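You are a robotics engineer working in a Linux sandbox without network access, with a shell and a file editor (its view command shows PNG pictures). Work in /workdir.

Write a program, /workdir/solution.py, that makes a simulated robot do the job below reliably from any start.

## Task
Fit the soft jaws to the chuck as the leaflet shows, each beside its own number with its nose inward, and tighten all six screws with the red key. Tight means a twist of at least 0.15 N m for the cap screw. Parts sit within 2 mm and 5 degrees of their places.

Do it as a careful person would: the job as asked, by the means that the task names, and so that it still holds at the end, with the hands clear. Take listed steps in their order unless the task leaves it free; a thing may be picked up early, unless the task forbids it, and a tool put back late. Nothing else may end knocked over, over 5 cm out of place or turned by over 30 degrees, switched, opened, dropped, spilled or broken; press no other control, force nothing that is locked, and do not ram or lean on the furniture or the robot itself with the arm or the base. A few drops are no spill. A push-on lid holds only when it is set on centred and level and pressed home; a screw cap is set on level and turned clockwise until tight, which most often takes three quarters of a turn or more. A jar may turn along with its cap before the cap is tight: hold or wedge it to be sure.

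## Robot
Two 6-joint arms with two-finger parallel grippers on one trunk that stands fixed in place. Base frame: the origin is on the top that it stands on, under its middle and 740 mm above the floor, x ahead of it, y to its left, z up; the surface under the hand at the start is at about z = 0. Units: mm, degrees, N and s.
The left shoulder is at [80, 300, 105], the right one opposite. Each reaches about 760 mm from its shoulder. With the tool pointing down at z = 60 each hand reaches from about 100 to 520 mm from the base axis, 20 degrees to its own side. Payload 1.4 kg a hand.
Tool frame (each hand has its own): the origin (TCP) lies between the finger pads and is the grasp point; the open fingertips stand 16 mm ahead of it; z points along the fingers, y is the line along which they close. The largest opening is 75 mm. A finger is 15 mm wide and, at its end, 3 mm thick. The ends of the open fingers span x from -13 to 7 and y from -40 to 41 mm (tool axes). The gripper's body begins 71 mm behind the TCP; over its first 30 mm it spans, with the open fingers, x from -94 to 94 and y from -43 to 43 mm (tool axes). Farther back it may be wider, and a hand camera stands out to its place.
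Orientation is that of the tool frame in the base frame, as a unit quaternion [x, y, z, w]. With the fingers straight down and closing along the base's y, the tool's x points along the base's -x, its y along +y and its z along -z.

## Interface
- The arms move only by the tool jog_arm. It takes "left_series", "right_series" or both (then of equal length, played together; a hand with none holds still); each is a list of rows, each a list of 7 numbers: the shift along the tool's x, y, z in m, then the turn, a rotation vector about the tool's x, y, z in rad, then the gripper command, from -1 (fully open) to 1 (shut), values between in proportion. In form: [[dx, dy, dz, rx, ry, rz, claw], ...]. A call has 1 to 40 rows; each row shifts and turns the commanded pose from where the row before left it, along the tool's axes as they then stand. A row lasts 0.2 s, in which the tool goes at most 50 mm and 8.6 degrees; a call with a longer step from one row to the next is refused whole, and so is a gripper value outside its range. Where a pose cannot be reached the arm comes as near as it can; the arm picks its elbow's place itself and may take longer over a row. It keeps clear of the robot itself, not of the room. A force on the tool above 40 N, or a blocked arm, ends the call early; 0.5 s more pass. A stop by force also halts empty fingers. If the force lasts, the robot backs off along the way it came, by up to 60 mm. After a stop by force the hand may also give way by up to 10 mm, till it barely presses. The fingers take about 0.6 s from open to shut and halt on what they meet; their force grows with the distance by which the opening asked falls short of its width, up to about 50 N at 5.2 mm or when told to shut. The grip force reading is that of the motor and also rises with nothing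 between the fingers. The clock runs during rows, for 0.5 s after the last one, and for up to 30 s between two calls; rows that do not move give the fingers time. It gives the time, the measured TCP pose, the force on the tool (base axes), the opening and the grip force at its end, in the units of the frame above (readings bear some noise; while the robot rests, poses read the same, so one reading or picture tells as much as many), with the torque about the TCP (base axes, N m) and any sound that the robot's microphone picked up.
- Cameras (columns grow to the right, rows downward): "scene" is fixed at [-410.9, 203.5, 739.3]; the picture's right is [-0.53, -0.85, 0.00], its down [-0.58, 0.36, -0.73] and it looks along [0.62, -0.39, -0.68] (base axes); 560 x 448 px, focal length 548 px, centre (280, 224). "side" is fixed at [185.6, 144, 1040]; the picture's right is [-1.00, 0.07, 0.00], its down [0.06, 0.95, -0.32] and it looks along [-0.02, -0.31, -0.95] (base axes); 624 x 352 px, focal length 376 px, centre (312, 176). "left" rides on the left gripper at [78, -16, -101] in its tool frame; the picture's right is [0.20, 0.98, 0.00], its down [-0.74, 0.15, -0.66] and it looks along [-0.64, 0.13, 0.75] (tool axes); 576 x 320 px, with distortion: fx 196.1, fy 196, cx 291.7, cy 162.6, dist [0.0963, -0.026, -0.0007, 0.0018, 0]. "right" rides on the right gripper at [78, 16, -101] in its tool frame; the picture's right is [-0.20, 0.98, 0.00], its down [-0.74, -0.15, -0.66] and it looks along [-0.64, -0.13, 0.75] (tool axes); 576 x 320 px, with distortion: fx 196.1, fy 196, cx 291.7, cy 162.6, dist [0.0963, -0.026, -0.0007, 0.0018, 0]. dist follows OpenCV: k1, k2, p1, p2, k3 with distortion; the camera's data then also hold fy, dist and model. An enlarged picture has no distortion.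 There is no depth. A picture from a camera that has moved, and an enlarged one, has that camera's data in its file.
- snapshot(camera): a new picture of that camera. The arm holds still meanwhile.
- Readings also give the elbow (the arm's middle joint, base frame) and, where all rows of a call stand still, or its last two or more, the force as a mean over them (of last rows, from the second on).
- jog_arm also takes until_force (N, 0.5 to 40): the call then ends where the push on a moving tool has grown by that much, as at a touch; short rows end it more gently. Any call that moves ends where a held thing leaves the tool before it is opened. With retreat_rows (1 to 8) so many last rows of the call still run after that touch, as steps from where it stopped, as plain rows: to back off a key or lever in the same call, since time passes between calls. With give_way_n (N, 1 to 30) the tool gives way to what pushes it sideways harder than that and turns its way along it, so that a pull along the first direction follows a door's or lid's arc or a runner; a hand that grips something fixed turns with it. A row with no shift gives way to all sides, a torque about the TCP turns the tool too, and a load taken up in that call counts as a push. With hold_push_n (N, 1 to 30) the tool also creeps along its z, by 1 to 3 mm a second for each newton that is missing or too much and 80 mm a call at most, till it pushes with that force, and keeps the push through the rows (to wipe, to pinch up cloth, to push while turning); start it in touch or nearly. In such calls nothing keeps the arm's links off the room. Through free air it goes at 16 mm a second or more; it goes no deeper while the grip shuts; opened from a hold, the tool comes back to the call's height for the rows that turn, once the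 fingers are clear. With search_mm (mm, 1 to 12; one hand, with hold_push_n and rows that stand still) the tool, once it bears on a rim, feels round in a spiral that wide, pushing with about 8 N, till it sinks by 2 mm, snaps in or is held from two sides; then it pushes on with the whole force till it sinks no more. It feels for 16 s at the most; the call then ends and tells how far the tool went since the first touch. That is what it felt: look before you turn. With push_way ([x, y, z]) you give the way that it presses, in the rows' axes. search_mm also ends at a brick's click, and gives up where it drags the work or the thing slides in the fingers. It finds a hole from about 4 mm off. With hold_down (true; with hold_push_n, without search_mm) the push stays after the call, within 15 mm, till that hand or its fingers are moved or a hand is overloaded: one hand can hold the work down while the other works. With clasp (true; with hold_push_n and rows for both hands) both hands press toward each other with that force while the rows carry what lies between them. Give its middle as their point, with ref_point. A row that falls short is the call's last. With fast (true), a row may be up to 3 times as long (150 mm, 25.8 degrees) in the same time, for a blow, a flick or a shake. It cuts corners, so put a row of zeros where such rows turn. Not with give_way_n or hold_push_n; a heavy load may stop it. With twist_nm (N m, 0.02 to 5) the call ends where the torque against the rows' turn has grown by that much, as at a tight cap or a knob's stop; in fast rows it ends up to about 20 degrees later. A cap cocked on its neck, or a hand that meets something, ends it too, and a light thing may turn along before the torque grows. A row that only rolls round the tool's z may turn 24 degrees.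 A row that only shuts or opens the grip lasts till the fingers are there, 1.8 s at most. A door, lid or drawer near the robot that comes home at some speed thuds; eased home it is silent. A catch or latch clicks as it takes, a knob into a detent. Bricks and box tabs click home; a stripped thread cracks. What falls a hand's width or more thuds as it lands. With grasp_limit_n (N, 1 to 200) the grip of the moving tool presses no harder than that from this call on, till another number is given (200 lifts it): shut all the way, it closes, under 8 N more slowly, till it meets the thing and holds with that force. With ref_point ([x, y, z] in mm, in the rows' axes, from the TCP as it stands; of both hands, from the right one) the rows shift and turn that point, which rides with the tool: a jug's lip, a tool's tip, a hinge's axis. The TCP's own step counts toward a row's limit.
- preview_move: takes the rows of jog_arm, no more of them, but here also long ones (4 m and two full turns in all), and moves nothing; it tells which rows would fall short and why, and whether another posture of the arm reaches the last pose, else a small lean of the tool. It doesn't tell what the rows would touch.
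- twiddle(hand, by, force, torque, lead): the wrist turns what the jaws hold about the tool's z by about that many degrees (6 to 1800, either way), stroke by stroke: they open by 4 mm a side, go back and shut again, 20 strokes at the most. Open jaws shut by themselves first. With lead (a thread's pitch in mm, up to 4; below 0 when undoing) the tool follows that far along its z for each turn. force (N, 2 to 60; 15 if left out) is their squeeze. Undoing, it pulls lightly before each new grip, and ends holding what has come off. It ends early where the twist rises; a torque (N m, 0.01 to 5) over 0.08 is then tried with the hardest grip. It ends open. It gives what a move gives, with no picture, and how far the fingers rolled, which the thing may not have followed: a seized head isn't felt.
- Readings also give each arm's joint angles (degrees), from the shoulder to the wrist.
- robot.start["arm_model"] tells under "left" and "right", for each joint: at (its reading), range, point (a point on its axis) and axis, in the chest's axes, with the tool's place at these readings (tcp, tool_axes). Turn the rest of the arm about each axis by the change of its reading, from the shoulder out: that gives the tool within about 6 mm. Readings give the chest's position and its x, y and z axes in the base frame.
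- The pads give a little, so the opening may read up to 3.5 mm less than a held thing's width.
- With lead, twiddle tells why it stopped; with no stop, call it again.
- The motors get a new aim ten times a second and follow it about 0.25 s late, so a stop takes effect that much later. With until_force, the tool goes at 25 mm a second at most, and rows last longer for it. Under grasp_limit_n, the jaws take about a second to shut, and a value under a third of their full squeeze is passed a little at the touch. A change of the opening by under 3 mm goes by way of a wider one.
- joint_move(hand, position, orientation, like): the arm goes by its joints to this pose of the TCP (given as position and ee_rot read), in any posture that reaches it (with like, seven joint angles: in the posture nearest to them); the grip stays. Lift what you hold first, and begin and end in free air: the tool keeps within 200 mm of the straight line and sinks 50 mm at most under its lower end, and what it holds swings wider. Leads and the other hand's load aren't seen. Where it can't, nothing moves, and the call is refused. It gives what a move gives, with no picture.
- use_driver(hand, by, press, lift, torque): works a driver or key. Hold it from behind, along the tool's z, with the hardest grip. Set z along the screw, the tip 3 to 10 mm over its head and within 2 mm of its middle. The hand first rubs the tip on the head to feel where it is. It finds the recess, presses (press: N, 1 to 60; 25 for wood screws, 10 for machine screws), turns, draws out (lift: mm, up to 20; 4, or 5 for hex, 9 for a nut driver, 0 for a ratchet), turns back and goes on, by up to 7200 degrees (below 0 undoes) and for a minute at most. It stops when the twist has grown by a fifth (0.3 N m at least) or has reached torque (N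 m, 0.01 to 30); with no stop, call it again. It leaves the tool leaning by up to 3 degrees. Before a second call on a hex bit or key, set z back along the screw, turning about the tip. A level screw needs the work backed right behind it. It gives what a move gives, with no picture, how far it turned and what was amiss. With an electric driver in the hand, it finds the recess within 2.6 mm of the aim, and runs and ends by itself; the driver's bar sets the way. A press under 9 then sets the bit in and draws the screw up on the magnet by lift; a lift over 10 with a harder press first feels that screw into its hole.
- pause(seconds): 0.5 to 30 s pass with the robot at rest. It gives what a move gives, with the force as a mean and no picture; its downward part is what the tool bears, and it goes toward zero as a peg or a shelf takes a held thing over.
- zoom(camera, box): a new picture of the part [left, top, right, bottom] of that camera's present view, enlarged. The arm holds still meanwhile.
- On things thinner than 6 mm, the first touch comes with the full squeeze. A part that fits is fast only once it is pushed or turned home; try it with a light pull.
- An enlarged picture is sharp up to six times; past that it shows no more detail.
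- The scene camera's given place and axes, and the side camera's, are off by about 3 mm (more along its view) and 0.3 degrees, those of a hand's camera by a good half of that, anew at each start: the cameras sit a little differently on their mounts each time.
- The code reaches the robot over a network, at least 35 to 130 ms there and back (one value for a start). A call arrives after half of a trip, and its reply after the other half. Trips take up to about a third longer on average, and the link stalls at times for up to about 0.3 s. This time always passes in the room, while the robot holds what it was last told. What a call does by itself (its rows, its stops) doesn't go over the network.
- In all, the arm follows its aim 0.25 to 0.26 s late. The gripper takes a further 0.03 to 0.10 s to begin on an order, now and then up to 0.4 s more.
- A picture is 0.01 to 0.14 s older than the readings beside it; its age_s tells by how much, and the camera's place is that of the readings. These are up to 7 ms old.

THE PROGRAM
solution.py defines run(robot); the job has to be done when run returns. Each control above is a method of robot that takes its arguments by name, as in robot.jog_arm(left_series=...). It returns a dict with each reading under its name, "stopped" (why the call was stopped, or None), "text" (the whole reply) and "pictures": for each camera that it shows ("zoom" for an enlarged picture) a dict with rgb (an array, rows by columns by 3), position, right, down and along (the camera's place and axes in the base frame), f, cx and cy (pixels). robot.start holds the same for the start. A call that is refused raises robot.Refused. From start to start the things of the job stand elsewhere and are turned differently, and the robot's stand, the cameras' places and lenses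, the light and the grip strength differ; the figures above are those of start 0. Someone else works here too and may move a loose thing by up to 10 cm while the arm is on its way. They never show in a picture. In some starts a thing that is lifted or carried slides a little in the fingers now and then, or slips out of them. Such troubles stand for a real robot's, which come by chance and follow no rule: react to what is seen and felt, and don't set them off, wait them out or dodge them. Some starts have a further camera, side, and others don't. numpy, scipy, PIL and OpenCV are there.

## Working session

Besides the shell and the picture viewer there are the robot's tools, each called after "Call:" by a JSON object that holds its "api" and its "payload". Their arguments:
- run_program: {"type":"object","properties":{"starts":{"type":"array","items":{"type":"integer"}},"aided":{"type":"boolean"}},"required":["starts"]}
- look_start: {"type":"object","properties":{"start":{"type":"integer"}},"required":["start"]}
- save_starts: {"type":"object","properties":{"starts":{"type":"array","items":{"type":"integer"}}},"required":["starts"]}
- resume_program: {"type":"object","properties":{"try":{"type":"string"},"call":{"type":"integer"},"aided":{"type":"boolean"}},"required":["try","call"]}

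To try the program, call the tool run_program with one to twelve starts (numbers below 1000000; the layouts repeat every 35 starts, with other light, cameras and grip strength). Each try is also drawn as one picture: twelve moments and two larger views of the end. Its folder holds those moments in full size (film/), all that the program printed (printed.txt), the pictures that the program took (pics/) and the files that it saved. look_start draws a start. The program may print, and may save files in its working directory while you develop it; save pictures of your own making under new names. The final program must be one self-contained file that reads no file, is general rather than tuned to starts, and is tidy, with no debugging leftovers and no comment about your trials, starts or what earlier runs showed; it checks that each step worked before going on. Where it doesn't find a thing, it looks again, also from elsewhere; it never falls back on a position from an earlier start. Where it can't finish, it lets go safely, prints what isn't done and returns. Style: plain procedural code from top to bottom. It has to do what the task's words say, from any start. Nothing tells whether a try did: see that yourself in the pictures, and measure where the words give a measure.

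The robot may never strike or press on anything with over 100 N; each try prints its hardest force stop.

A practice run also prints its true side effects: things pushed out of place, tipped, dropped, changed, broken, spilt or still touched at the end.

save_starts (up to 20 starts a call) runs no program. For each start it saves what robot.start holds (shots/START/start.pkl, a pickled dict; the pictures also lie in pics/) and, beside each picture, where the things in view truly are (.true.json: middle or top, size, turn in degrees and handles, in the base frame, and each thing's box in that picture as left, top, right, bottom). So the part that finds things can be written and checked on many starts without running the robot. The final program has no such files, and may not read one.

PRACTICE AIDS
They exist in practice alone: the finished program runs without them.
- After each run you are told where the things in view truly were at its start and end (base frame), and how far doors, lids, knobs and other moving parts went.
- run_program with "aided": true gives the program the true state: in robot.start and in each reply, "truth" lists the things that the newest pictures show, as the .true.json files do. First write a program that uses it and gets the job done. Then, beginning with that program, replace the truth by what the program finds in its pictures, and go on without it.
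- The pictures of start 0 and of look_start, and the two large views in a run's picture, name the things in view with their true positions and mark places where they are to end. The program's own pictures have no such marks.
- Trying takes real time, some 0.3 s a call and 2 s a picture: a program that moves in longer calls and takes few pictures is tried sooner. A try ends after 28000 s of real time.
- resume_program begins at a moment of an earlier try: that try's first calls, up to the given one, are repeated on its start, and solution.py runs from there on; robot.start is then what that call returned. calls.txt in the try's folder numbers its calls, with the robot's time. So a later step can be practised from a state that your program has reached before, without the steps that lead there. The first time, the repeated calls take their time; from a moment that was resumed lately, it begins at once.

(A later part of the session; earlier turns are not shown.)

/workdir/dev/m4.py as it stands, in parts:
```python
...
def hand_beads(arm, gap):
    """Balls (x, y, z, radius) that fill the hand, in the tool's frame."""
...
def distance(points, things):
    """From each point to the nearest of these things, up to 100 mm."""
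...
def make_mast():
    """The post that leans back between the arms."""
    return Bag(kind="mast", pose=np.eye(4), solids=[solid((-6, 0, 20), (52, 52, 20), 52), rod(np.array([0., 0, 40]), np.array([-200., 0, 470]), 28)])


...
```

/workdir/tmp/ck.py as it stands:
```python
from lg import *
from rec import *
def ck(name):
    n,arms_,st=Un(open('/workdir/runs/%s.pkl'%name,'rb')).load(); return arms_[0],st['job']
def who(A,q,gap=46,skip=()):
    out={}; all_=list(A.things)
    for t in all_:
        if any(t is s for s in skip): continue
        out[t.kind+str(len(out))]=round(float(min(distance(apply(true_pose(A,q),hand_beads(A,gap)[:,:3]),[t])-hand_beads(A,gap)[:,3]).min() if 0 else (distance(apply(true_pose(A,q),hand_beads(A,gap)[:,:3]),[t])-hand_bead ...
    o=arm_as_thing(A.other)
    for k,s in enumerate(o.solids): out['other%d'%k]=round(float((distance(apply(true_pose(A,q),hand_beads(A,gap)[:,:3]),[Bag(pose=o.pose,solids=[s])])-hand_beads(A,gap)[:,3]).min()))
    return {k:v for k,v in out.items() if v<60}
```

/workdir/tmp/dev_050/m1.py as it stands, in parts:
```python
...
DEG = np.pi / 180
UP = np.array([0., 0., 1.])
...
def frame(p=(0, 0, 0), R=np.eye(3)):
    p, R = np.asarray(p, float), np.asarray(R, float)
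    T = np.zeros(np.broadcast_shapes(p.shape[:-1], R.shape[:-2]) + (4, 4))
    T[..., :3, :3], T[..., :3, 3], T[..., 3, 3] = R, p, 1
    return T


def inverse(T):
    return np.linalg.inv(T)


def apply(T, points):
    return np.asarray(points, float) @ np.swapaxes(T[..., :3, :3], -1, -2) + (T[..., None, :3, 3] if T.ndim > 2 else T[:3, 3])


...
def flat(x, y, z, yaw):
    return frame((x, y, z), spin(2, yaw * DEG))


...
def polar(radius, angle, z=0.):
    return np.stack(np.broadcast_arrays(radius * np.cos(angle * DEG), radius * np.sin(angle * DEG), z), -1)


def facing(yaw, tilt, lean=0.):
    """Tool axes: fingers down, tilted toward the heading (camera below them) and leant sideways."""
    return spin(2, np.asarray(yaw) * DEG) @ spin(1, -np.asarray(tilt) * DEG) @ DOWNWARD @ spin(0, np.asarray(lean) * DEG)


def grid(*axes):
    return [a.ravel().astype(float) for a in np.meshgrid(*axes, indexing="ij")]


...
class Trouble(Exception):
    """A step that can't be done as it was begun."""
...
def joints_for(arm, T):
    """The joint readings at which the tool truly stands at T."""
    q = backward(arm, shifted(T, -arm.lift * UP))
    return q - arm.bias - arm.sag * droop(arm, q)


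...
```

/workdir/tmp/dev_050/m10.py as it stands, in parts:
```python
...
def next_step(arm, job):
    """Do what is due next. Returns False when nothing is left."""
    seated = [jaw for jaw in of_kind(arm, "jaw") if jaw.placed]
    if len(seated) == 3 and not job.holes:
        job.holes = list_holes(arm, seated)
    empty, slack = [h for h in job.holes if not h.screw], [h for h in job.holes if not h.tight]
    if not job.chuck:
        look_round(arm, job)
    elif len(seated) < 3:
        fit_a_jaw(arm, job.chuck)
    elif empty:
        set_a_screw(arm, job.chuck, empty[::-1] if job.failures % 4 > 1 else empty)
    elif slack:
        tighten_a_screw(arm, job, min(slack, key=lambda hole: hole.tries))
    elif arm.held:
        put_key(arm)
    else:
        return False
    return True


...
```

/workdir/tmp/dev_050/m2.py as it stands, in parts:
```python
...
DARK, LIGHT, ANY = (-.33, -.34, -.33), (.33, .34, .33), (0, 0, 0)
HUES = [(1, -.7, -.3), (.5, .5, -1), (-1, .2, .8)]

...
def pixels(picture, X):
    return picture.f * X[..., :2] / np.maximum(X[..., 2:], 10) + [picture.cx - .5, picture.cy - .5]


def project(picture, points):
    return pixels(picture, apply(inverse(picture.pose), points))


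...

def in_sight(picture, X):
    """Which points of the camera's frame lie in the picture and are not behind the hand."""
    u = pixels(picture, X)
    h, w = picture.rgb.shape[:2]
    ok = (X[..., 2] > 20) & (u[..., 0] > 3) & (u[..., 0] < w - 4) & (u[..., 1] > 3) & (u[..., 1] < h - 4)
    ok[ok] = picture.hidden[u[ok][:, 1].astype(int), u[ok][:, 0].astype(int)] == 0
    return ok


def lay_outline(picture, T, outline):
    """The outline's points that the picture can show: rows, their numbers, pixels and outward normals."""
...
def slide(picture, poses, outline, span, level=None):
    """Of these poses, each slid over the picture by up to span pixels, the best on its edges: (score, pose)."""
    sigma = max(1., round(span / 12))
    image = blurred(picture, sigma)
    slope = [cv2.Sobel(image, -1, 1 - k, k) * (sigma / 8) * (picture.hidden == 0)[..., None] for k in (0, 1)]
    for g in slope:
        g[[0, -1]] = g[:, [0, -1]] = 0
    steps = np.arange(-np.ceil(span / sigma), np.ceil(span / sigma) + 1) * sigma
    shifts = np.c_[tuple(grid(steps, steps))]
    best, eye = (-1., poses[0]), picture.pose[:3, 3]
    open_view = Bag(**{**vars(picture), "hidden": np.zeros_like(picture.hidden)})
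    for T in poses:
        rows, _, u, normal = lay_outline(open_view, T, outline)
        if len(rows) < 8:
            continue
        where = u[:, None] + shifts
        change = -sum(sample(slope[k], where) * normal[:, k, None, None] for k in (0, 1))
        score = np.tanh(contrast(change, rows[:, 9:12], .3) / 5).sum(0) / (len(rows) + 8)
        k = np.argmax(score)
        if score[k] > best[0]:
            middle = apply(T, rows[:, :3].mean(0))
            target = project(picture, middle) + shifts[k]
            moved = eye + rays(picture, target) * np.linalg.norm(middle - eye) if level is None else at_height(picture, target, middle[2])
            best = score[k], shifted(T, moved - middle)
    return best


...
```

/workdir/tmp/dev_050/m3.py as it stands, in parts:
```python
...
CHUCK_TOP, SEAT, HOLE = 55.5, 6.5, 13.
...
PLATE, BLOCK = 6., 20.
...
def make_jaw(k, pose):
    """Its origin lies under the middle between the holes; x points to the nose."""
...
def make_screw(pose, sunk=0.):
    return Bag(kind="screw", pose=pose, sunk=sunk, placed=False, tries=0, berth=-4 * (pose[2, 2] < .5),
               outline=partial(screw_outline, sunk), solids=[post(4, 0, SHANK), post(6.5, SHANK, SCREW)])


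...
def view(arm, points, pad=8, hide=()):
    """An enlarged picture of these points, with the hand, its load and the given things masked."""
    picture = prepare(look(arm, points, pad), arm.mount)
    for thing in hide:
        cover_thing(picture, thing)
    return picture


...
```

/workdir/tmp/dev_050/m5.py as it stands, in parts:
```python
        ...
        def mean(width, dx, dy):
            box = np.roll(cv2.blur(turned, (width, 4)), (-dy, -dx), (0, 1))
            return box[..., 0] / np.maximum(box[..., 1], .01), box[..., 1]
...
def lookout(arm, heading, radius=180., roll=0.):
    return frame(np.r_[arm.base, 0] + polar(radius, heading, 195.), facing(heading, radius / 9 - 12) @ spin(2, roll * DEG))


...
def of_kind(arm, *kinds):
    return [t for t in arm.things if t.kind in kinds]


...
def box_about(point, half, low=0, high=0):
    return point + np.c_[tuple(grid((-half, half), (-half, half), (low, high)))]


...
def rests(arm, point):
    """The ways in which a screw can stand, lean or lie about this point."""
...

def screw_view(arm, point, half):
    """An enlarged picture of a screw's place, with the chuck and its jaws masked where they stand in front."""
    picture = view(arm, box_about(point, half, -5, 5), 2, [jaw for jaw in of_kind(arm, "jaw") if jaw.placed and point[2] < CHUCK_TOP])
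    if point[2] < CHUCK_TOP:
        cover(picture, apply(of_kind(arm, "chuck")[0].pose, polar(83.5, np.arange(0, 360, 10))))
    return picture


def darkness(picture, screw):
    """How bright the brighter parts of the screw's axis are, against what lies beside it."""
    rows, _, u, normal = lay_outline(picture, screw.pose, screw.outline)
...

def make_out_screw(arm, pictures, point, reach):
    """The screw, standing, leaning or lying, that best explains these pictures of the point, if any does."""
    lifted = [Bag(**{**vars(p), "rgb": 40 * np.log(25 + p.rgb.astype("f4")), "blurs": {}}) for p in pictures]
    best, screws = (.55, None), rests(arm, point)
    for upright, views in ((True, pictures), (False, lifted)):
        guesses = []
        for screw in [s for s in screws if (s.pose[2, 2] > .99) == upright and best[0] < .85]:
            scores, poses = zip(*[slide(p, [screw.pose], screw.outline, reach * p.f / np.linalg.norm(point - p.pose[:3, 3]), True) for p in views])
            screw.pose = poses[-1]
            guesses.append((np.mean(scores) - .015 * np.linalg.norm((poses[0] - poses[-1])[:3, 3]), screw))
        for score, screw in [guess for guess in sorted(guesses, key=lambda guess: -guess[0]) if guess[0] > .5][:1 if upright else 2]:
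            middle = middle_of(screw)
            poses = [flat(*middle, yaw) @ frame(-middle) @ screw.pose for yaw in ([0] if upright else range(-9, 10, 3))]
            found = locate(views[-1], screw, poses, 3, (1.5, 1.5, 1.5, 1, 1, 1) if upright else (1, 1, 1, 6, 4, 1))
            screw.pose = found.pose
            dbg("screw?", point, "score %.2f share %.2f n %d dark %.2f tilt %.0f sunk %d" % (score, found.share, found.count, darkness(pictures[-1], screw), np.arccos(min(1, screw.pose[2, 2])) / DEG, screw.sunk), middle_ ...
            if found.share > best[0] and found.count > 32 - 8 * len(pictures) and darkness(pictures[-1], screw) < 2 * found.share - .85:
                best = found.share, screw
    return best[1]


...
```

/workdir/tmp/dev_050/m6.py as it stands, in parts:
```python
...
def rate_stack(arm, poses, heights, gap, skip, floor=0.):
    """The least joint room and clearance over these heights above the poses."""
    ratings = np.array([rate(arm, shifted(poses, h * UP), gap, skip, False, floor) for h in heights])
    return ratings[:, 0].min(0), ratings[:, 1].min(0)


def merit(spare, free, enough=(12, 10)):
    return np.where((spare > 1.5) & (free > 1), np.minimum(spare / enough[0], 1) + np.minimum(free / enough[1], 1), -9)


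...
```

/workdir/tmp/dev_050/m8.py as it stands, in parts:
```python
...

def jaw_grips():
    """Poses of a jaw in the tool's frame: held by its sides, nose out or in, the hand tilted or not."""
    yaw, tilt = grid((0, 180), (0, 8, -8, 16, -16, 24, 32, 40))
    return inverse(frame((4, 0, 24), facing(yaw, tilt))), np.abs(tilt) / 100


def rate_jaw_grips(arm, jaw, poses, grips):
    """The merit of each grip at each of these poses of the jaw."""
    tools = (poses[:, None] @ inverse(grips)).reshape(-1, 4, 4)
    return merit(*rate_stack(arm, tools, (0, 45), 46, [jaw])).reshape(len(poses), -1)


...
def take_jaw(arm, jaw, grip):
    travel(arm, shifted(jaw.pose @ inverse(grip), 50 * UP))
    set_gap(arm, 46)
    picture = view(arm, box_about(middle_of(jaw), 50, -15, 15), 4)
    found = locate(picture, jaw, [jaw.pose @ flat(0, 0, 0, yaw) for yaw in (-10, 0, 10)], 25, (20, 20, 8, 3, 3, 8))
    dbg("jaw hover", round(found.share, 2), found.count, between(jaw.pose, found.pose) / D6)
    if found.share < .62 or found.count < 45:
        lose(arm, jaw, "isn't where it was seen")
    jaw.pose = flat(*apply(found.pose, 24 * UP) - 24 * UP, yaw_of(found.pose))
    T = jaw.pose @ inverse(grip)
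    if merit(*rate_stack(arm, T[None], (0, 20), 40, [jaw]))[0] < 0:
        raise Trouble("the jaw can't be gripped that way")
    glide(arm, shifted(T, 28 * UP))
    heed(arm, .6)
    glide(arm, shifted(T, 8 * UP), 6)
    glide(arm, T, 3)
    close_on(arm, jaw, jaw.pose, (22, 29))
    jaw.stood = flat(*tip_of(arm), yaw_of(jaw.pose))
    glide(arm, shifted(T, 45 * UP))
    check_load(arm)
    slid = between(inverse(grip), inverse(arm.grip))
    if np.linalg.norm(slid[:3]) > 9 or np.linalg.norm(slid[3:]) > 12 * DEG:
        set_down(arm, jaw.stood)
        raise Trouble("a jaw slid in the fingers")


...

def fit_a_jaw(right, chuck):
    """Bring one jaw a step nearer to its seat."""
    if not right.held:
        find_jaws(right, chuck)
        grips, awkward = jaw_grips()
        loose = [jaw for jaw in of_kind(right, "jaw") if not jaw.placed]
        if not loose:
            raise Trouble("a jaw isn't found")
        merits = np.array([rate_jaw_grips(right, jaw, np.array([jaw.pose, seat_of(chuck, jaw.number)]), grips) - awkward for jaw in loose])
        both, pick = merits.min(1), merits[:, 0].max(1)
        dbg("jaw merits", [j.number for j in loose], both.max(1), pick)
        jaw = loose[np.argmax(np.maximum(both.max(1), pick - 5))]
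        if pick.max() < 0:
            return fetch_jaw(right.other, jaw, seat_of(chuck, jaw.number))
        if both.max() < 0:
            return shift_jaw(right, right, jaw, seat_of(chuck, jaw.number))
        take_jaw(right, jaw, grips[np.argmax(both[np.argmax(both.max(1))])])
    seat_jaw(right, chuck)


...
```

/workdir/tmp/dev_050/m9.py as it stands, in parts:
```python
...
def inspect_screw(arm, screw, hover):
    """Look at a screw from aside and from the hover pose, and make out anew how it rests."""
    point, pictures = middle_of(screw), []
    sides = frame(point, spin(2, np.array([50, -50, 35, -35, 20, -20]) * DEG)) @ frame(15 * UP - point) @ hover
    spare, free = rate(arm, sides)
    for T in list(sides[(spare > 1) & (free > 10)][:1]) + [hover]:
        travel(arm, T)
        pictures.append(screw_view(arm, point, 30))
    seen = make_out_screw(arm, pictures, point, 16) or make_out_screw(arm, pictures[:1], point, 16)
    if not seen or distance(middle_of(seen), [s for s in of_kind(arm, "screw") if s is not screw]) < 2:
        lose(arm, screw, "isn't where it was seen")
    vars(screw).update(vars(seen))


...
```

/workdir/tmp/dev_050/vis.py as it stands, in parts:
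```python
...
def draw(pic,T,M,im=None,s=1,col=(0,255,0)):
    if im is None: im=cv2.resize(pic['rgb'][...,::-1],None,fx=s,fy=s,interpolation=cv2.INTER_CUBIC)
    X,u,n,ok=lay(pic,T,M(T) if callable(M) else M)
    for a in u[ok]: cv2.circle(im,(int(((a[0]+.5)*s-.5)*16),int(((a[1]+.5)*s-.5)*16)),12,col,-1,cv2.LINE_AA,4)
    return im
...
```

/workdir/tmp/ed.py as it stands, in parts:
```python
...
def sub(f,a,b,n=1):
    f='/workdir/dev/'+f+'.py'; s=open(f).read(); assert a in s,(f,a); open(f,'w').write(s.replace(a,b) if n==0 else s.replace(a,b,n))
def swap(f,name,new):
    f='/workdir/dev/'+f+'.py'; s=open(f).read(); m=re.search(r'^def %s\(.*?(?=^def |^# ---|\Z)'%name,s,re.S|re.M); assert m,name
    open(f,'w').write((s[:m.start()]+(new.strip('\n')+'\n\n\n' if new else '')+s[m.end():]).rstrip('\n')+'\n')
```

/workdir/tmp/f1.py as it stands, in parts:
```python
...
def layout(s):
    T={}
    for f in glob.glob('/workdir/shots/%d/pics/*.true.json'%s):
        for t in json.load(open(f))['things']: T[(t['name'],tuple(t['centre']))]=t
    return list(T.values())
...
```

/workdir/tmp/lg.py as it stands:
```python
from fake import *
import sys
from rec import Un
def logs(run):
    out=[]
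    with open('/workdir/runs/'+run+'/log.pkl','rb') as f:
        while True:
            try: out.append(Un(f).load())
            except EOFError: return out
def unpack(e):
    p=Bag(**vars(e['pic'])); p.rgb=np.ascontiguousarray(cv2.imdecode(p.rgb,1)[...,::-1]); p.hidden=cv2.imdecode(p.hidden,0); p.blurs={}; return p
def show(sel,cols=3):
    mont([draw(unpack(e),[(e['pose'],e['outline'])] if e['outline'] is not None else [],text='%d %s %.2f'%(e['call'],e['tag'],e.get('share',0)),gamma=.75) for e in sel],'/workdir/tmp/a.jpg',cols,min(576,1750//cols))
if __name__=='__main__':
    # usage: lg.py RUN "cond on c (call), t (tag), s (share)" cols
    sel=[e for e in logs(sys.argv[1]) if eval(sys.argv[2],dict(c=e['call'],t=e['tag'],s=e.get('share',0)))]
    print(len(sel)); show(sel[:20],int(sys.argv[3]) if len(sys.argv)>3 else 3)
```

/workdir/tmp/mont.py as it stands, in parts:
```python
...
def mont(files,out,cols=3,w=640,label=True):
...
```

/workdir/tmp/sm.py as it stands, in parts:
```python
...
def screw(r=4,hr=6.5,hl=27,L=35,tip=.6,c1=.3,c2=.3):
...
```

```bash
cd /workdir/tmp; python - <<'E'
from f1 import *
for s in (0,35,70,105,140,175,19,54,89,124,11,46,81):
    print(s,[(t['centre'][:2],t['yaw']) for t in layout(s) if t['name']=='soft jaw'],[t['centre'][:2] for t in layout(s) if 'key' in t['name']])
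E
grep -n "truly\|soft jaw" /workdir/runs/042_start70/*.txt | head -5; ls /workdir/runs/042_start70 | head -30 | tr '\n' ' '
```

```text
0 [([39.0, -126.0], -144.0), ([42.0, 139.0], -179.0), ([192.0, 49.0], -83.0)] [[580.0, -368.0]]
35 [([39.0, -126.0], -144.0), ([42.0, 139.0], -179.0), ([192.0, 49.0], -83.0)] []
70 [([39.0, -126.0], -144.0), ([42.0, 139.0], -179.0), ([192.0, 49.0], -83.0)] [[580.0, -368.0]]
105 [([39.0, -126.0], -144.0), ([42.0, 139.0], -179.0), ([192.0, 49.0], -83.0)] []
140 [([39.0, -126.0], -144.0), ([42.0, 139.0], -179.0), ([192.0, 49.0], -83.0)] [[580.0, -368.0]]
175 [([39.0, -126.0], -144.0), ([42.0, 139.0], -179.0), ([192.0, 49.0], -83.0)] [[580.0, -368.0]]
19 [([141.0, -20.0], -37.0), ([0.0, 105.0], -10.0), ([251.0, 111.0], 5.0)] [[615.0, -332.0]]
54 [([141.0, -20.0], -37.0), ([0.0, 105.0], -10.0), ([251.0, 111.0], 5.0)] [[615.0, -332.0]]
89 [([141.0, -20.0], -37.0), ([0.0, 105.0], -10.0), ([251.0, 111.0], 5.0)] [[615.0, -332.0]]
124 [([141.0, -20.0], -37.0), ([0.0, 105.0], -10.0), ([251.0, 111.0], 5.0)] [[615.0, -332.0]]
11 [([92.0, 101.0], 137.0), ([-73.0, 142.0], -127.0), ([106.0, -39.0], 31.0)] [[544.0, -332.0]]
46 [([92.0, 101.0], 137.0), ([-73.0, 142.0], -127.0), ([106.0, -39.0], 31.0)] [[544.0, -332.0]]
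81 [([92.0, 101.0], 137.0), ([-73.0, 142.0], -127.0), ([106.0, -39.0], 31.0)] [[544.0, -332.0]]
calls.txt dbg.txt film film.png log.pkl pics printed.txt s0.pkl s1.pkl s10.pkl s11.pkl s12.pkl s13.pkl s14.pkl s15.pkl s16.pkl s2.pkl s3.pkl s4.pkl s5.pkl s6.pkl s7.pkl s8.pkl s9.pkl solution.py trace.txt 
```

```bash
cd /workdir/tmp; cat > f2.py <<'E'
from f1 import *
cal=[ck('042_start%d/s2'%s)[0] for s in (38,70,78,91,106,132)]
R=ck('042_start70/s2')[0]; L=R.other
parkedR=joints_for(R,lookout(R,-100,230)); parkedL=L.q.copy()
yaw, tilt, x = grid((0, 180), (0, 8, -8, 16, -16, 24, -24, 32,-32, 40,-40),(4,-8,16))
grips=inverse(frame(np.c_[x,0*x,24+0*x], facing(yaw, tilt)))
for name,pose in (('L0',flat(12,143,0,2)),('L0b',flat(13.8,-126,0,36)),('L19',flat(0,105,0,170)@frame((-8.5,0,0))),('L11',flat(-73,142,0,53)@frame((-8.5,0,0)))):
  jaw=make_jaw(0,pose); print(name)
  for c in cal:
    out=''
    for A in (R,L):
        A.bias,A.sag,A.lift=c.bias,c.sag,c.lift; A.blocked=[]; A.held=None; A.things=[make_mast()]
        R.q,L.q=parkedR,parkedL
        sp,fr=rate_stack(A,jaw.pose@inverse(grips),(0,20,45),46,[jaw],-50)
        fr=np.where(sp>1.5,fr,-99); k=np.argmax(np.where(x==4,fr,-99)); j=np.argmax(fr)
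        out+='  %s %5.1f (yaw %3d tilt %3d sp %2.0f) any x %5.1f (%3d %3d %3d) |'%(A.hand,fr[k],yaw[k],tilt[k],sp[k],fr[j],yaw[j],tilt[j],x[j])
    print(out,(c.bias/DEG).round())
E
python f2.py; grep -h -A3 "^jaw merits\|^shift\|^left sight" ../runs/0*_start19/dbg.txt ../runs/0*_start46/dbg.txt | grep "merits\|shift\|left" | tail -20
```

```text
L0
  right  20.8 (yaw 180 tilt   8 sp  8) any x  27.0 (180  16  -8) |  left  18.7 (yaw 180 tilt  -8 sp 15) any x  25.8 (180  -8  -8) | [-0. -1.  0. -0.  2. -3.]
  right   6.1 (yaw 180 tilt   8 sp 12) any x  15.2 (180  16  -8) |  left  30.1 (yaw 180 tilt  -8 sp 15) any x  30.7 (180   0  -8) | [-0. -0.  0.  4. -0.  2.]
  right  12.6 (yaw 180 tilt   8 sp 10) any x  20.1 (180  16  -8) |  left  26.4 (yaw 180 tilt  -8 sp 15) any x  34.2 (180   0  -8) | [-0. -0. -0.  2.  0. -1.]
  right  14.2 (yaw 180 tilt   8 sp 10) any x  22.3 (180  16  -8) |  left  24.7 (yaw 180 tilt  -8 sp 15) any x  32.6 (180   0  -8) | [ 0. -1. -1.  3.  1.  0.]
  right  20.9 (yaw 180 tilt   8 sp  7) any x  26.9 (180  16  -8) |  left  10.1 (yaw 180 tilt   0 sp 19) any x  18.4 (180   0  -8) | [ 0. -0. -0. -2.  0.  2.]
  right  17.3 (yaw 180 tilt   8 sp  7) any x  22.5 (180  16  -8) |  left  12.3 (yaw 180 tilt  16 sp 19) any x  20.7 (180   8  -8) | [ 0. -0.  0. -2. -2.  0.]
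L0b
  right  28.8 (yaw 180 tilt  16 sp  4) any x  28.8 (180  16   4) |  left  25.7 (yaw 180 tilt  32 sp 41) any x  25.9 (180  16  16) | [-0. -1.  0. -0.  2. -3.]
  right  14.3 (yaw   0 tilt  40 sp 13) any x  21.9 (180 -16  -8) |  left  18.1 (yaw 180 tilt  40 sp 48) any x  20.0 (180  40  16) | [-0. -0.  0.  4. -0.  2.]
  right  24.0 (yaw 180 tilt -16 sp  7) any x  30.6 (180   0  -8) |  left  24.6 (yaw 180 tilt  40 sp 48) any x  26.0 (180  32  16) | [-0. -0. -0.  2.  0. -1.]
  right  25.2 (yaw 180 tilt -16 sp  7) any x  31.9 (180  -8  -8) |  left  26.5 (yaw 180 tilt  40 sp 48) any x  27.0 (180  32  16) | [ 0. -1. -1.  3.  1.  0.]
  right  23.1 (yaw   0 tilt   0 sp 20) any x  25.8 (  0  16  16) |  left  23.4 (yaw 180 tilt   8 sp 14) any x  29.0 (180  16  -8) | [ 0. -0. -0. -2.  0.  2.]
  right  21.8 (yaw   0 tilt  32 sp 20) any x  25.9 (  0  16  16) |  left  21.4 (yaw 180 tilt   8 sp 14) any x  27.9 (180  16  -8) | [ 0. -0.  0. -2. -2.  0.]
L19
  right   8.0 (yaw 180 tilt   0 sp 12) any x   9.4 (180 -24  -8) |  left  10.1 (yaw 180 tilt -16 sp 22) any x  12.4 (180 -32  -8) | [-0. -1.  0. -0.  2. -3.]
  right  16.3 (yaw 180 tilt  16 sp  9) any x  17.2 (180  16  16) |  left  -4.5 (yaw   0 tilt -16 sp 12) any x  -1.3 (  0 -32  16) | [-0. -0.  0.  4. -0.  2.]
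  right  16.4 (yaw 180 tilt  16 sp  6) any x  16.9 (180  16  16) |  left   1.6 (yaw 180 tilt  24 sp 12) any x   4.1 (180 -40  -8) | [-0. -0. -0.  2.  0. -1.]
  right  16.4 (yaw 180 tilt  16 sp  7) any x  17.3 (180  16  16) |  left   2.9 (yaw 180 tilt -32 sp 21) any x   5.3 (180 -40  -8) | [ 0. -1. -1.  3.  1.  0.]
  right   2.8 (yaw   0 tilt   8 sp 15) any x   3.7 (  0  16  16) |  left  15.1 (yaw   0 tilt   8 sp 21) any x  15.9 (  0   8  16) | [ 0. -0. -0. -2.  0.  2.]
  right   4.0 (yaw   0 tilt   8 sp 15) any x   4.0 (180  24  -8) |  left  16.3 (yaw 180 tilt  24 sp 11) any x  17.4 (  0   8  16) | [ 0. -0.  0. -2. -2.  0.]
L11
  right -18.9 (yaw   0 tilt   8 sp  8) any x -13.2 (  0   8  16) |  left   8.8 (yaw 180 tilt  16 sp 10) any x  12.8 (180  32  -8) | [-0. -1.  0. -0.  2. -3.]
  right -18.3 (yaw   0 tilt   8 sp 12) any x -12.7 (  0   8  16) |  left  16.8 (yaw 180 tilt  32 sp  9) any x  16.8 (180  32   4) | [-0. -0.  0.  4. -0.  2.]
  right -18.2 (yaw   0 tilt   8 sp  9) any x -12.7 (  0   8  16) |  left  14.3 (yaw 180 tilt  24 sp 10) any x  14.4 (180  32  -8) | [-0. -0. -0.  2.  0. -1.]
  right -17.1 (yaw   0 tilt   8 sp  9) any x -11.9 (  0   8  16) |  left  14.5 (yaw 180 tilt  24 sp 10) any x  14.6 (180  40  -8) | [ 0. -1. -1.  3.  1.  0.]
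  right -18.7 (yaw   0 tilt   8 sp  7) any x -13.1 (  0   8  16) |  left  13.7 (yaw 180 tilt  16 sp 10) any x  15.8 (180   8  16) | [ 0. -0. -0. -2.  0.  2.]
  right -19.0 (yaw   0 tilt   8 sp  6) any x -13.3 (  0   8  16) |  left  16.0 (yaw 180 tilt  16 sp 10) any x  17.6 (180   8  16) | [ 0. -0.  0. -2. -2.  0.]grep: ../runs/0*_start19/dbg.txt: No such file or directory
```

```bash
cd /workdir/tmp; cat > f3.py <<'E'
from f1 import *
R=ck('042_start70/s2')[0]
for tilt in (0,8,16,24,32,40,-8,-16,-24,-32,-40):
    b=hand_beads(R,46); print(tilt,(apply(frame((4,0,24),facing(0,tilt)),b[:,:3])[:,2]-b[:,3]).min().round(1),end='; ')
E
python f3.py; echo; sed -n '/== step 10 /,/== step 12 /p' ../runs/042_start38/dbg.txt | cut -c1-170; python lg.py 042_start38 "366<c<380 and t=='screw'" 3
```

```text
0 7.0; 8 6.5; 16 6.2; 24 6.3; 32 6.7; 40 7.4; -8 6.5; -16 6.4; -24 6.5; -32 2.7; -40 -9.6; 
== step 10 call 367 at 536 s cpu 25 sim 511
pick 0.47 [ 624.15 -343.11    1.85] [-18.08  47.69  69.54  32.61 -53.9  -45.83] angle 25 22.0
screw? [ 616.55 -349.3    16.34] score 0.51 share 0.17 n 7 dark 0.96 tilt 0 sunk 0 [ 604.83 -357.74   17.37]
screw? [ 616.55 -349.3    16.34] score 0.76 share 0.35 n 19 dark 0.36 tilt 83 sunk 0 [ 649.23 -352.16    5.61]
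screw? [ 616.55 -349.3    16.34] score 0.71 share 0.22 n 13 dark 1.00 tilt 84 sunk 0 [ 648.76 -349.79    5.39]
TROUBLE the screw isn't where it was seen
== step 11 call 373 at 553 s cpu 32 sim 526
lookout right [ 439.49 -319.77  195.  ] 3 spot_screws 28.1 of 31.9
screw? [ 623.7  -356.79   20.  ] score 0.87 share 0.72 n 39 dark 0.48 tilt 34 sunk 0 [ 618.52 -350.45   16.25]
screw? [ 623.7  -356.79   20.  ] score 0.85 share 0.55 n 31 dark 0.46 tilt 34 sunk 0 [ 617.22 -349.39   16.26]
pick 0.37 [ 625.96 -343.92    1.82] [-11.63  33.29  96.88  -0.52 -27.29 -25.72] angle 25 30.0
screw? [ 618.52 -350.45   16.25] score 0.54 share 0.30 n 12 dark 0.91 tilt 0 sunk 0 [ 610.43 -361.58   17.39]
screw? [ 618.52 -350.45   16.25] score 0.70 share 0.24 n 13 dark 0.57 tilt 84 sunk 0 [ 636.88 -332.3     5.27]
screw? [ 618.52 -350.45   16.25] score 0.69 share 0.20 n 11 dark 0.67 tilt 83 sunk 0 [ 631.58 -328.6     5.62]
TROUBLE the screw isn't where it was seen
== step 12 call 382 at 572 s cpu 40 sim 546
6
```

View /workdir/tmp/a.jpg

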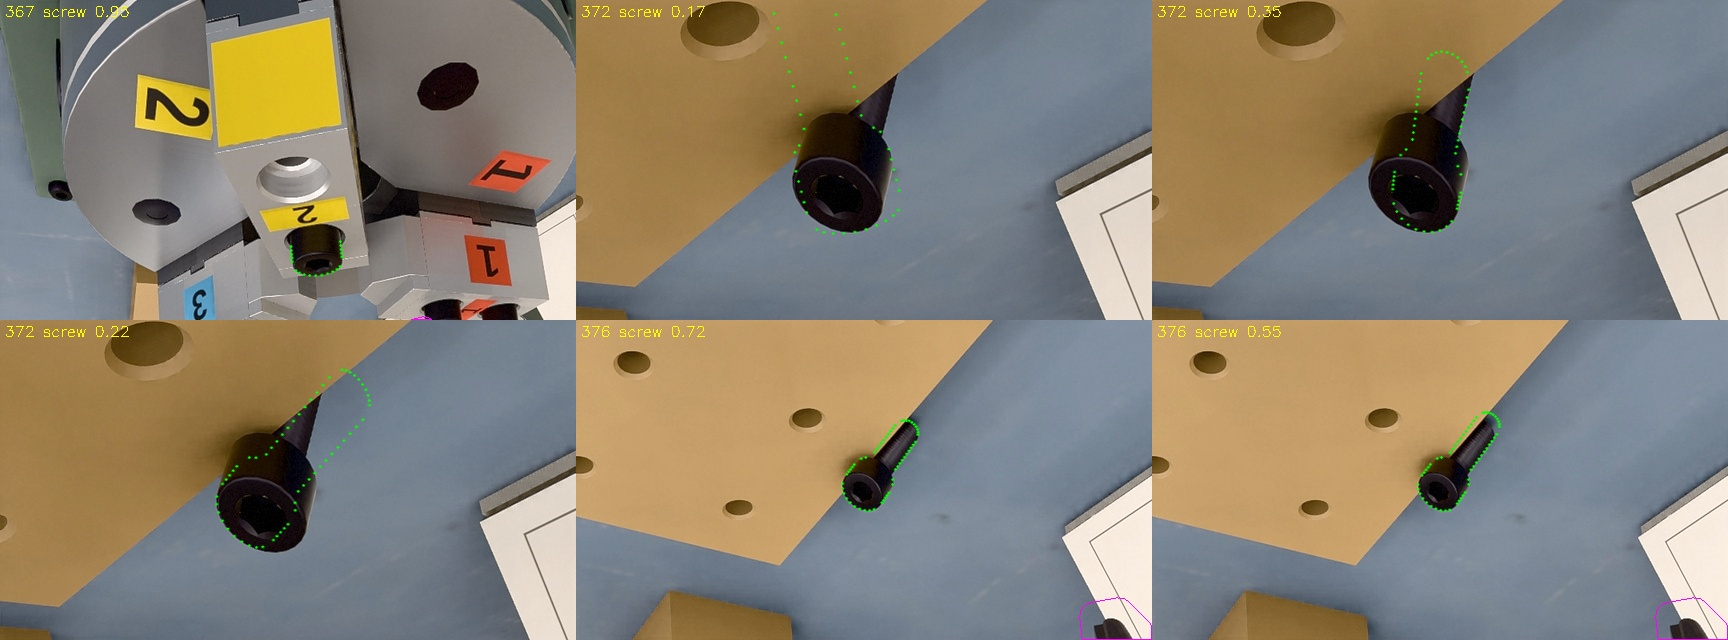

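```bash
cd /workdir/tmp; grep -n "cover(\|\.hidden" ../dev/m*.py | cut -c1-150; cat > e12.py <<'E'
from ed import *
swap('m2','in_sight','''
def in_sight(picture, X):
    """Which points of the camera's frame lie in the picture and are not masked."""
    u = pixels(picture, X)
    h, w = picture.rgb.shape[:2]
    ok = (X[..., 2] > 20) & (u[..., 0] > 3) & (u[..., 0] < w - 4) & (u[..., 1] > 3) & (u[..., 1] < h - 4)
    mask = picture.hidden[u[ok][:, 1].astype(int), u[ok][:, 0].astype(int)]
    ok[ok] = (mask == 0) | (mask < OPAQUE) & (apply(picture.pose, X[ok])[:, 2] > mask)
    return ok
''')
swap('m2','cover','''
def cover(picture, points, margin=0, height=OPAQUE):
    """Mask the convex hull of these points: wholly, or for what lies lower than height."""
    mask, hull = np.zeros_like(picture.hidden), cv2.convexHull(np.clip(project(picture, points), -8000, 8000).round().astype("i4"))
    cv2.fillConvexPoly(mask, hull, height)
    if margin:
        cv2.polylines(mask, [hull], True, height, 2 * int(margin) + 1)
    picture.hidden = np.maximum(picture.hidden, mask)
''')
sub('m2','HUES = [','OPAQUE = 255\nHUES = [')
sub('m2','(picture.hidden == 0)[..., None]','(picture.hidden < OPAQUE)[..., None]')
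sub('m2','"hidden": np.zeros_like(picture.hidden)','"hidden": picture.hidden % OPAQUE')
swap('m5','screw_view','''
def screw_view(arm, point, half):
    """An enlarged picture of a screw's place, masked where the block, the chuck and its jaws stand in front."""
    picture = view(arm, box_about(point, half, -5, 5), 2, [jaw for jaw in of_kind(arm, "jaw") if jaw.placed and point[2] < CHUCK_TOP])
    if point[2] < CHUCK_TOP:
        cover(picture, apply(of_kind(arm, "chuck")[0].pose, polar(83.5, np.arange(0, 360, 10))))
    for block in of_kind(arm, "block"):
        cover(picture, apply(block.pose, np.c_[tuple(grid((-70, 70), (-50, 50), (BLOCK,)))]), 0, int(BLOCK) - 1)
    return picture
''')
sub('m5','def make_out_screw(arm, pictures, point, reach):','def make_out_screw(arm, pictures, point, reach, hunches=()):')
sub('m5','best, screws = (.55, None), rests(arm, point)','best, screws = (.55, None), rests(arm, point) + [make_screw(s.pose, s.sunk) for s in hunches]')
sub('m5','''            screw.pose = poses[-1]
            guesses.append((np.mean(scores) - .015 * np.linalg.norm((poses[0] - poses[-1])[:3, 3]), screw))''','''            screw.pose = poses[-1]
            if screw.sunk or distance(apply(screw.pose, np.outer((3, 17, 31), UP)), of_kind(arm, "block")).min() > -3:
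                guesses.append((np.mean(scores) - .015 * np.linalg.norm((poses[0] - poses[-1])[:3, 3]), screw))''')
sub('m9','make_out_screw(arm, pictures, point, 16) or make_out_screw(arm, pictures[:1], point, 16)','make_out_screw(arm, pictures, point, 16, [screw]) or make_out_screw(arm, pictures[:1], point, 16, [screw])')
sub('m9','np.array([50, -50, 35, -35, 20, -20]) * DEG','np.array([50, -50, 35, -35, 20, -20]) * arm.dice.choice((-1, 1)) * DEG')
swap('m8','jaw_grips','''
def jaw_grips():
    """Poses of a jaw in the tool's frame, held by its sides with its nose out or in, and how awkward each is."""
    yaw, tilt, x = grid((0, 180), (0, 8, -8, 16, -16, 24, -24, 32, -32, 40), (4, -8, 16))
    return inverse(frame(np.c_[x, 0 * x, 24 + 0 * x], facing(yaw, tilt))), np.abs(tilt) / 100 + np.abs(x - 4) / 50
''')
sub('m8','merit(*rate_stack(arm, tools, (0, 45), 46, [jaw]))','merit(*rate_stack(arm, tools, (0, 22, 45), 46, [jaw], -20), (12, 14))')
sub('m8','(0, 20), 40, [jaw])','(0, 22), 40, [jaw])')
sub('m8','def fit_a_jaw(right, chuck):\n    """Bring one jaw a step nearer to its seat."""','def fit_a_jaw(right, chuck, failures):\n    """Bring one jaw a step nearer to its seat; after failures, in other ways."""')
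sub('m8','''        loose = [jaw for jaw in of_kind(right, "jaw") if not jaw.placed]
''','''        awkward += right.dice.uniform(0, .3 * min(failures, 3), len(grips))
        loose = [jaw for jaw in of_kind(right, "jaw") if not jaw.placed]
''')
sub('m8','''        if pick.max() < 0:
            return fetch''','''        if pick.max() < -5 or failures % 6 == 5:
            return fetch''')
sub('m8','if both.max() < 0:','if both.max() < -5:')
sub('m8','np.maximum(both.max(1), pick - 5)','np.maximum(both.max(1), pick - 4)')
sub('m10','fit_a_jaw(arm, job.chuck)','fit_a_jaw(arm, job.chuck, job.failures)')
E
python e12.py; sed -n '/^def shift_jaw/,/^def seat/p;/^def fit_a_jaw/,/^def fetch/p' ../dev/m8.py
```

```text
../dev/m2.py:70:    ok[ok] = picture.hidden[u[ok][:, 1].astype(int), u[ok][:, 0].astype(int)] == 0
../dev/m2.py:153:    slope = [cv2.Sobel(image, -1, 1 - k, k) * (sigma / 8) * (picture.hidden == 0)[..., None] for k in (0, 1)]
../dev/m2.py:159:    open_view = Bag(**{**vars(picture), "hidden": np.zeros_like(picture.hidden)})
../dev/m2.py:183:def cover(picture, points, margin=0, mask=None):
../dev/m2.py:185:    mask = picture.hidden if mask is None else mask
../dev/m2.py:193:    picture.blurs, picture.hidden = {}, np.zeros(picture.rgb.shape[:2], "u1")
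../dev/m2.py:196:            cover(picture, apply(picture.pose @ inverse(mount), shape), 2 + picture.f / 110)
../dev/m3.py:130:        cover(picture, corners(Bag(pose=thing.pose, solids=[part])), margin * picture.f / 150)
../dev/m5.py:16:    blob[picture.hidden > 0] = 0
../dev/m5.py:280:        cover(picture, apply(of_kind(arm, "chuck")[0].pose, polar(83.5, np.arange(0, 360, 10))))
def shift_jaw(arm, right, jaw, seat):
    """Move a jaw to a place from which the right hand can take it to its seat, or at least take it."""
    grips, awkward = jaw_grips()
    here, there = rate_jaw_grips(arm, jaw, jaw.pose[None], grips)[0] - awkward, rate_jaw_grips(right, jaw, seat[None], grips)[0]
    if here.max() < 0:
        raise Trouble("a jaw is out of reach")
    x, y = grid(range(120, 341, 44), range(-160, 161, 40))
    spots, others = np.c_[x, y, 0 * x], [t for t in arm.things if t is not jaw]
    spots = spots[distance(spots + 15 * UP, others) > 62]
    best = (0., None, None)
    for spot in spots[np.argsort(np.linalg.norm(spots - (jaw.pose[:3, 3] + (200, -20, 0)) / 2, axis=1))][:14]:
        poses = frame(spot, spin(2, np.arange(0, 360, 20) * DEG))
        put = np.minimum(rate_jaw_grips(arm, jaw, poses, grips[here > 0]), here[here > 0])
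        again = rate_jaw_grips(right, jaw, poses, grips)
        merits = np.minimum(put.max(1), again.max(1)) + np.maximum(np.minimum(again, there).max(1), 0)
        k = np.argmax(merits)
        if merits[k] > best[0]:
            best = merits[k], poses[k], grips[here > 0][np.argmax(put[k])]
        if best[0] > 3:
            break
    dbg("shift", arm.hand, best[0], None if best[1] is None else (best[1][:3, 3], yaw_of(best[1])))
    if best[1] is None:
        raise Trouble("there is no place to turn a jaw round")
    take_jaw(arm, jaw, best[2])
    set_down(arm, best[1])


def seat_jaw(arm, chuck):
def fit_a_jaw(right, chuck, failures):
    """Bring one jaw a step nearer to its seat; after failures, in other ways."""
    if not right.held:
        find_jaws(right, chuck)
        grips, awkward = jaw_grips()
        awkward += right.dice.uniform(0, .3 * min(failures, 3), len(grips))
        loose = [jaw for jaw in of_kind(right, "jaw") if not jaw.placed]
        if not loose:
            raise Trouble("a jaw isn't found")
        merits = np.array([rate_jaw_grips(right, jaw, np.array([jaw.pose, seat_of(chuck, jaw.number)]), grips) - awkward for jaw in loose])
        both, pick = merits.min(1), merits[:, 0].max(1)
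        dbg("jaw merits", [j.number for j in loose], both.max(1), pick)
        jaw = loose[np.argmax(np.maximum(both.max(1), pick - 4))]
        if pick.max() < -5 or failures % 6 == 5:
            return fetch_jaw(right.other, jaw, seat_of(chuck, jaw.number))
        if both.max() < -5:
            return shift_jaw(right, right, jaw, seat_of(chuck, jaw.number))
        take_jaw(right, jaw, grips[np.argmax(both[np.argmax(both.max(1))])])
    seat_jaw(right, chuck)


def fetch_jaw(left, jaw, seat):
```

```bash
cd /workdir/tmp; cat > e13.py <<'E'
from ed import *
sub('m8','    if here.max() < 0:\n        raise Trouble("a jaw is out of reach")','    usable = here > -5\n    if not usable.any():\n        raise Trouble("a jaw is out of reach")')
sub('m8','[here > 0]','[usable]',0)
sub('m8','best = (0., None, None)','best = (-5., None, None)')
E
python e13.py; cat > f4.py <<'E'
from ck import *
import m1,m5
m5.dbg=print
A,job=ck('042_start38/s10')
L=logs('042_start38'); seen=set(); ims=[]
prev=[s for s in of_kind(A,'screw') if not s.placed and s.pose[0,3]>590]
for e in L:
    if 368<e['call']<440 and e['tag']=='screw' and e['call'] not in seen:
        seen.add(e['call']); p=unpack(e); p.hidden=p.hidden*255
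        for block in of_kind(A,'block'): cover(p, apply(block.pose, np.c_[tuple(grid((-70, 70), (-50, 50), (BLOCK,)))]), 0, int(BLOCK) - 1)
        print(e['call']); s=make_out_screw(A,[p],np.array([618,-350,16.]),16,prev)
        ims.append(draw(p,[(s.pose,s.outline)] if s else [],text=str(e['call']),gamma=.75))
mont(ims[:9],'a.jpg',3,576)
E
python f4.py | cut -c1-130
```

```text
372
screw? [ 618. -350.   16.] score 0.76 share 0.83 n 25 dark 0.09 tilt 33 sunk 0 [ 617.2  -352.31   15.22]
screw? [ 618. -350.   16.] score 0.75 share 0.83 n 25 dark 0.09 tilt 33 sunk 0 [ 617.12 -352.33   15.29]
376
screw? [ 618. -350.   16.] score 0.55 share 0.43 n 12 dark 0.35 tilt 0 sunk 0 [ 607.21 -355.15   17.01]
screw? [ 618. -350.   16.] score 0.87 share 0.72 n 39 dark 0.48 tilt 34 sunk 0 [ 618.67 -350.48   16.14]
screw? [ 618. -350.   16.] score 0.86 share 0.70 n 38 dark 0.48 tilt 34 sunk 0 [ 618.61 -350.46   16.18]
381
screw? [ 618. -350.   16.] score 0.76 share 0.37 n 11 dark 0.31 tilt 0 sunk 0 [ 610.38 -361.69   17.44]
screw? [ 618. -350.   16.] score 0.76 share 1.00 n 24 dark 0.13 tilt 33 sunk 0 [ 618.69 -352.51   16.19]
screw? [ 618. -350.   16.] score 0.76 share 1.00 n 24 dark 0.15 tilt 34 sunk 0 [ 618.77 -352.44   16.3 ]
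385
screw? [ 618. -350.   16.] score 0.56 share 0.46 n 13 dark 0.37 tilt 0 sunk 0 [ 607.37 -358.29   16.8 ]
screw? [ 618. -350.   16.] score 0.82 share 0.85 n 33 dark 0.38 tilt 35 sunk 0 [ 618.45 -352.73   16.41]
screw? [ 618. -350.   16.] score 0.81 share 0.85 n 33 dark 0.38 tilt 35 sunk 0 [ 618.44 -352.72   16.41]
390
screw? [ 618. -350.   16.] score 0.76 share 1.00 n 24 dark 0.10 tilt 34 sunk 0 [ 618.19 -354.21   15.73]
screw? [ 618. -350.   16.] score 0.75 share 1.00 n 24 dark 0.10 tilt 33 sunk 0 [ 618.01 -354.12   15.61]
394
screw? [ 618. -350.   16.] score 0.52 share 0.50 n 14 dark 0.39 tilt 0 sunk 0 [ 607.34 -354.36   16.89]
screw? [ 618. -350.   16.] score 0.86 share 0.77 n 43 dark 0.50 tilt 34 sunk 0 [ 619.06 -350.     16.18]
screw? [ 618. -350.   16.] score 0.86 share 0.77 n 43 dark 0.50 tilt 34 sunk 0 [ 619.28 -350.05   16.02]
399
screw? [ 618. -350.   16.] score 0.76 share 1.00 n 24 dark 0.10 tilt 34 sunk 0 [ 618.43 -353.63   15.93]
screw? [ 618. -350.   16.] score 0.75 share 1.00 n 24 dark 0.10 tilt 34 sunk 0 [ 618.47 -353.58   16.07]
403
screw? [ 618. -350.   16.] score 0.52 share 0.38 n 11 dark 0.37 tilt 0 sunk 0 [ 610.49 -355.15   16.86]
screw? [ 618. -350.   16.] score 0.86 share 0.78 n 42 dark 0.46 tilt 35 sunk 0 [ 621.87 -350.34   16.23]
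screw? [ 618. -350.   16.] score 0.85 share 0.78 n 42 dark 0.46 tilt 34 sunk 0 [ 622.   -350.37   16.12]
408
screw? [ 618. -350.   16.] score 0.74 share 0.33 n 10 dark 0.19 tilt 0 sunk 0 [ 606.5  -363.07   17.29]
screw? [ 618. -350.   16.] score 0.76 share 1.00 n 24 dark 0.12 tilt 34 sunk 0 [ 617.93 -353.97   15.71]
screw? [ 618. -350.   16.] score 0.75 share 0.83 n 20 dark 0.12 tilt 34 sunk 0 [ 616.01 -353.64   16.13]
412
screw? [ 618. -350.   16.] score 0.53 share 0.46 n 13 dark 0.34 tilt 0 sunk 0 [ 607.89 -355.22   16.96]
screw? [ 618. -350.   16.] score 0.87 share 0.76 n 41 dark 0.48 tilt 34 sunk 0 [ 619.09 -350.6    16.11]
screw? [ 618. -350.   16.] score 0.86 share 0.78 n 42 dark 0.48 tilt 34 sunk 0 [ 619.03 -350.58   16.15]
417
screw? [ 618. -350.   16.] score 0.76 share 1.00 n 24 dark 0.11 tilt 33 sunk 0 [ 618.22 -354.04   15.63]
screw? [ 618. -350.   16.] score 0.75 share 1.00 n 24 dark 0.12 tilt 34 sunk 0 [ 618.24 -354.03   15.81]
421
screw? [ 618. -350.   16.] score 0.86 share 0.84 n 47 dark 0.56 tilt 35 sunk 0 [ 618.77 -349.97   16.4 ]
screw? [ 618. -350.   16.] score 0.86 share 0.84 n 47 dark 0.56 tilt 35 sunk 0 [ 619.03 -350.04   16.2 ]
426
screw? [ 618. -350.   16.] score 0.61 share 0.13 n 4 dark 0.25 tilt 0 sunk 0 [ 600.76 -354.27   17.59]
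screw? [ 618. -350.   16.] score 0.77 share 0.94 n 33 dark 0.43 tilt 33 sunk 0 [ 616.29 -350.45   14.98]
screw? [ 618. -350.   16.] score 0.76 share 0.92 n 33 dark 0.42 tilt 33 sunk 0 [ 616.89 -350.63   14.84]
430
screw? [ 618. -350.   16.] score 0.55 share 0.38 n 11 dark 0.36 tilt 0 sunk 0 [ 609.17 -354.49   16.89]
screw? [ 618. -350.   16.] score 0.87 share 0.72 n 39 dark 0.47 tilt 35 sunk 0 [ 620.87 -349.85   16.06]
screw? [ 618. -350.   16.] score 0.85 share 0.70 n 38 dark 0.47 tilt 34 sunk 0 [ 620.76 -349.83   16.13]
435
screw? [ 618. -350.   16.] score 0.71 share 0.37 n 11 dark 0.19 tilt 0 sunk 0 [ 606.08 -362.96   17.2 ]
screw? [ 618. -350.   16.] score 0.76 share 0.67 n 16 dark 0.11 tilt 35 sunk 0 [ 615.16 -353.48   16.18]
screw? [ 618. -350.   16.] score 0.75 share 1.00 n 24 dark 0.13 tilt 33 sunk 0 [ 617.27 -353.56   15.48]
439
screw? [ 618. -350.   16.] score 0.56 share 0.43 n 12 dark 0.55 tilt 0 sunk 0 [ 607.45 -355.46   17.69]
screw? [ 618. -350.   16.] score 0.83 share 0.86 n 36 dark 0.40 tilt 35 sunk 0 [ 618.14 -350.7    16.35]
screw? [ 618. -350.   16.] score 0.82 share 0.86 n 36 dark 0.40 tilt 35 sunk 0 [ 618.16 -350.7    16.33]
```

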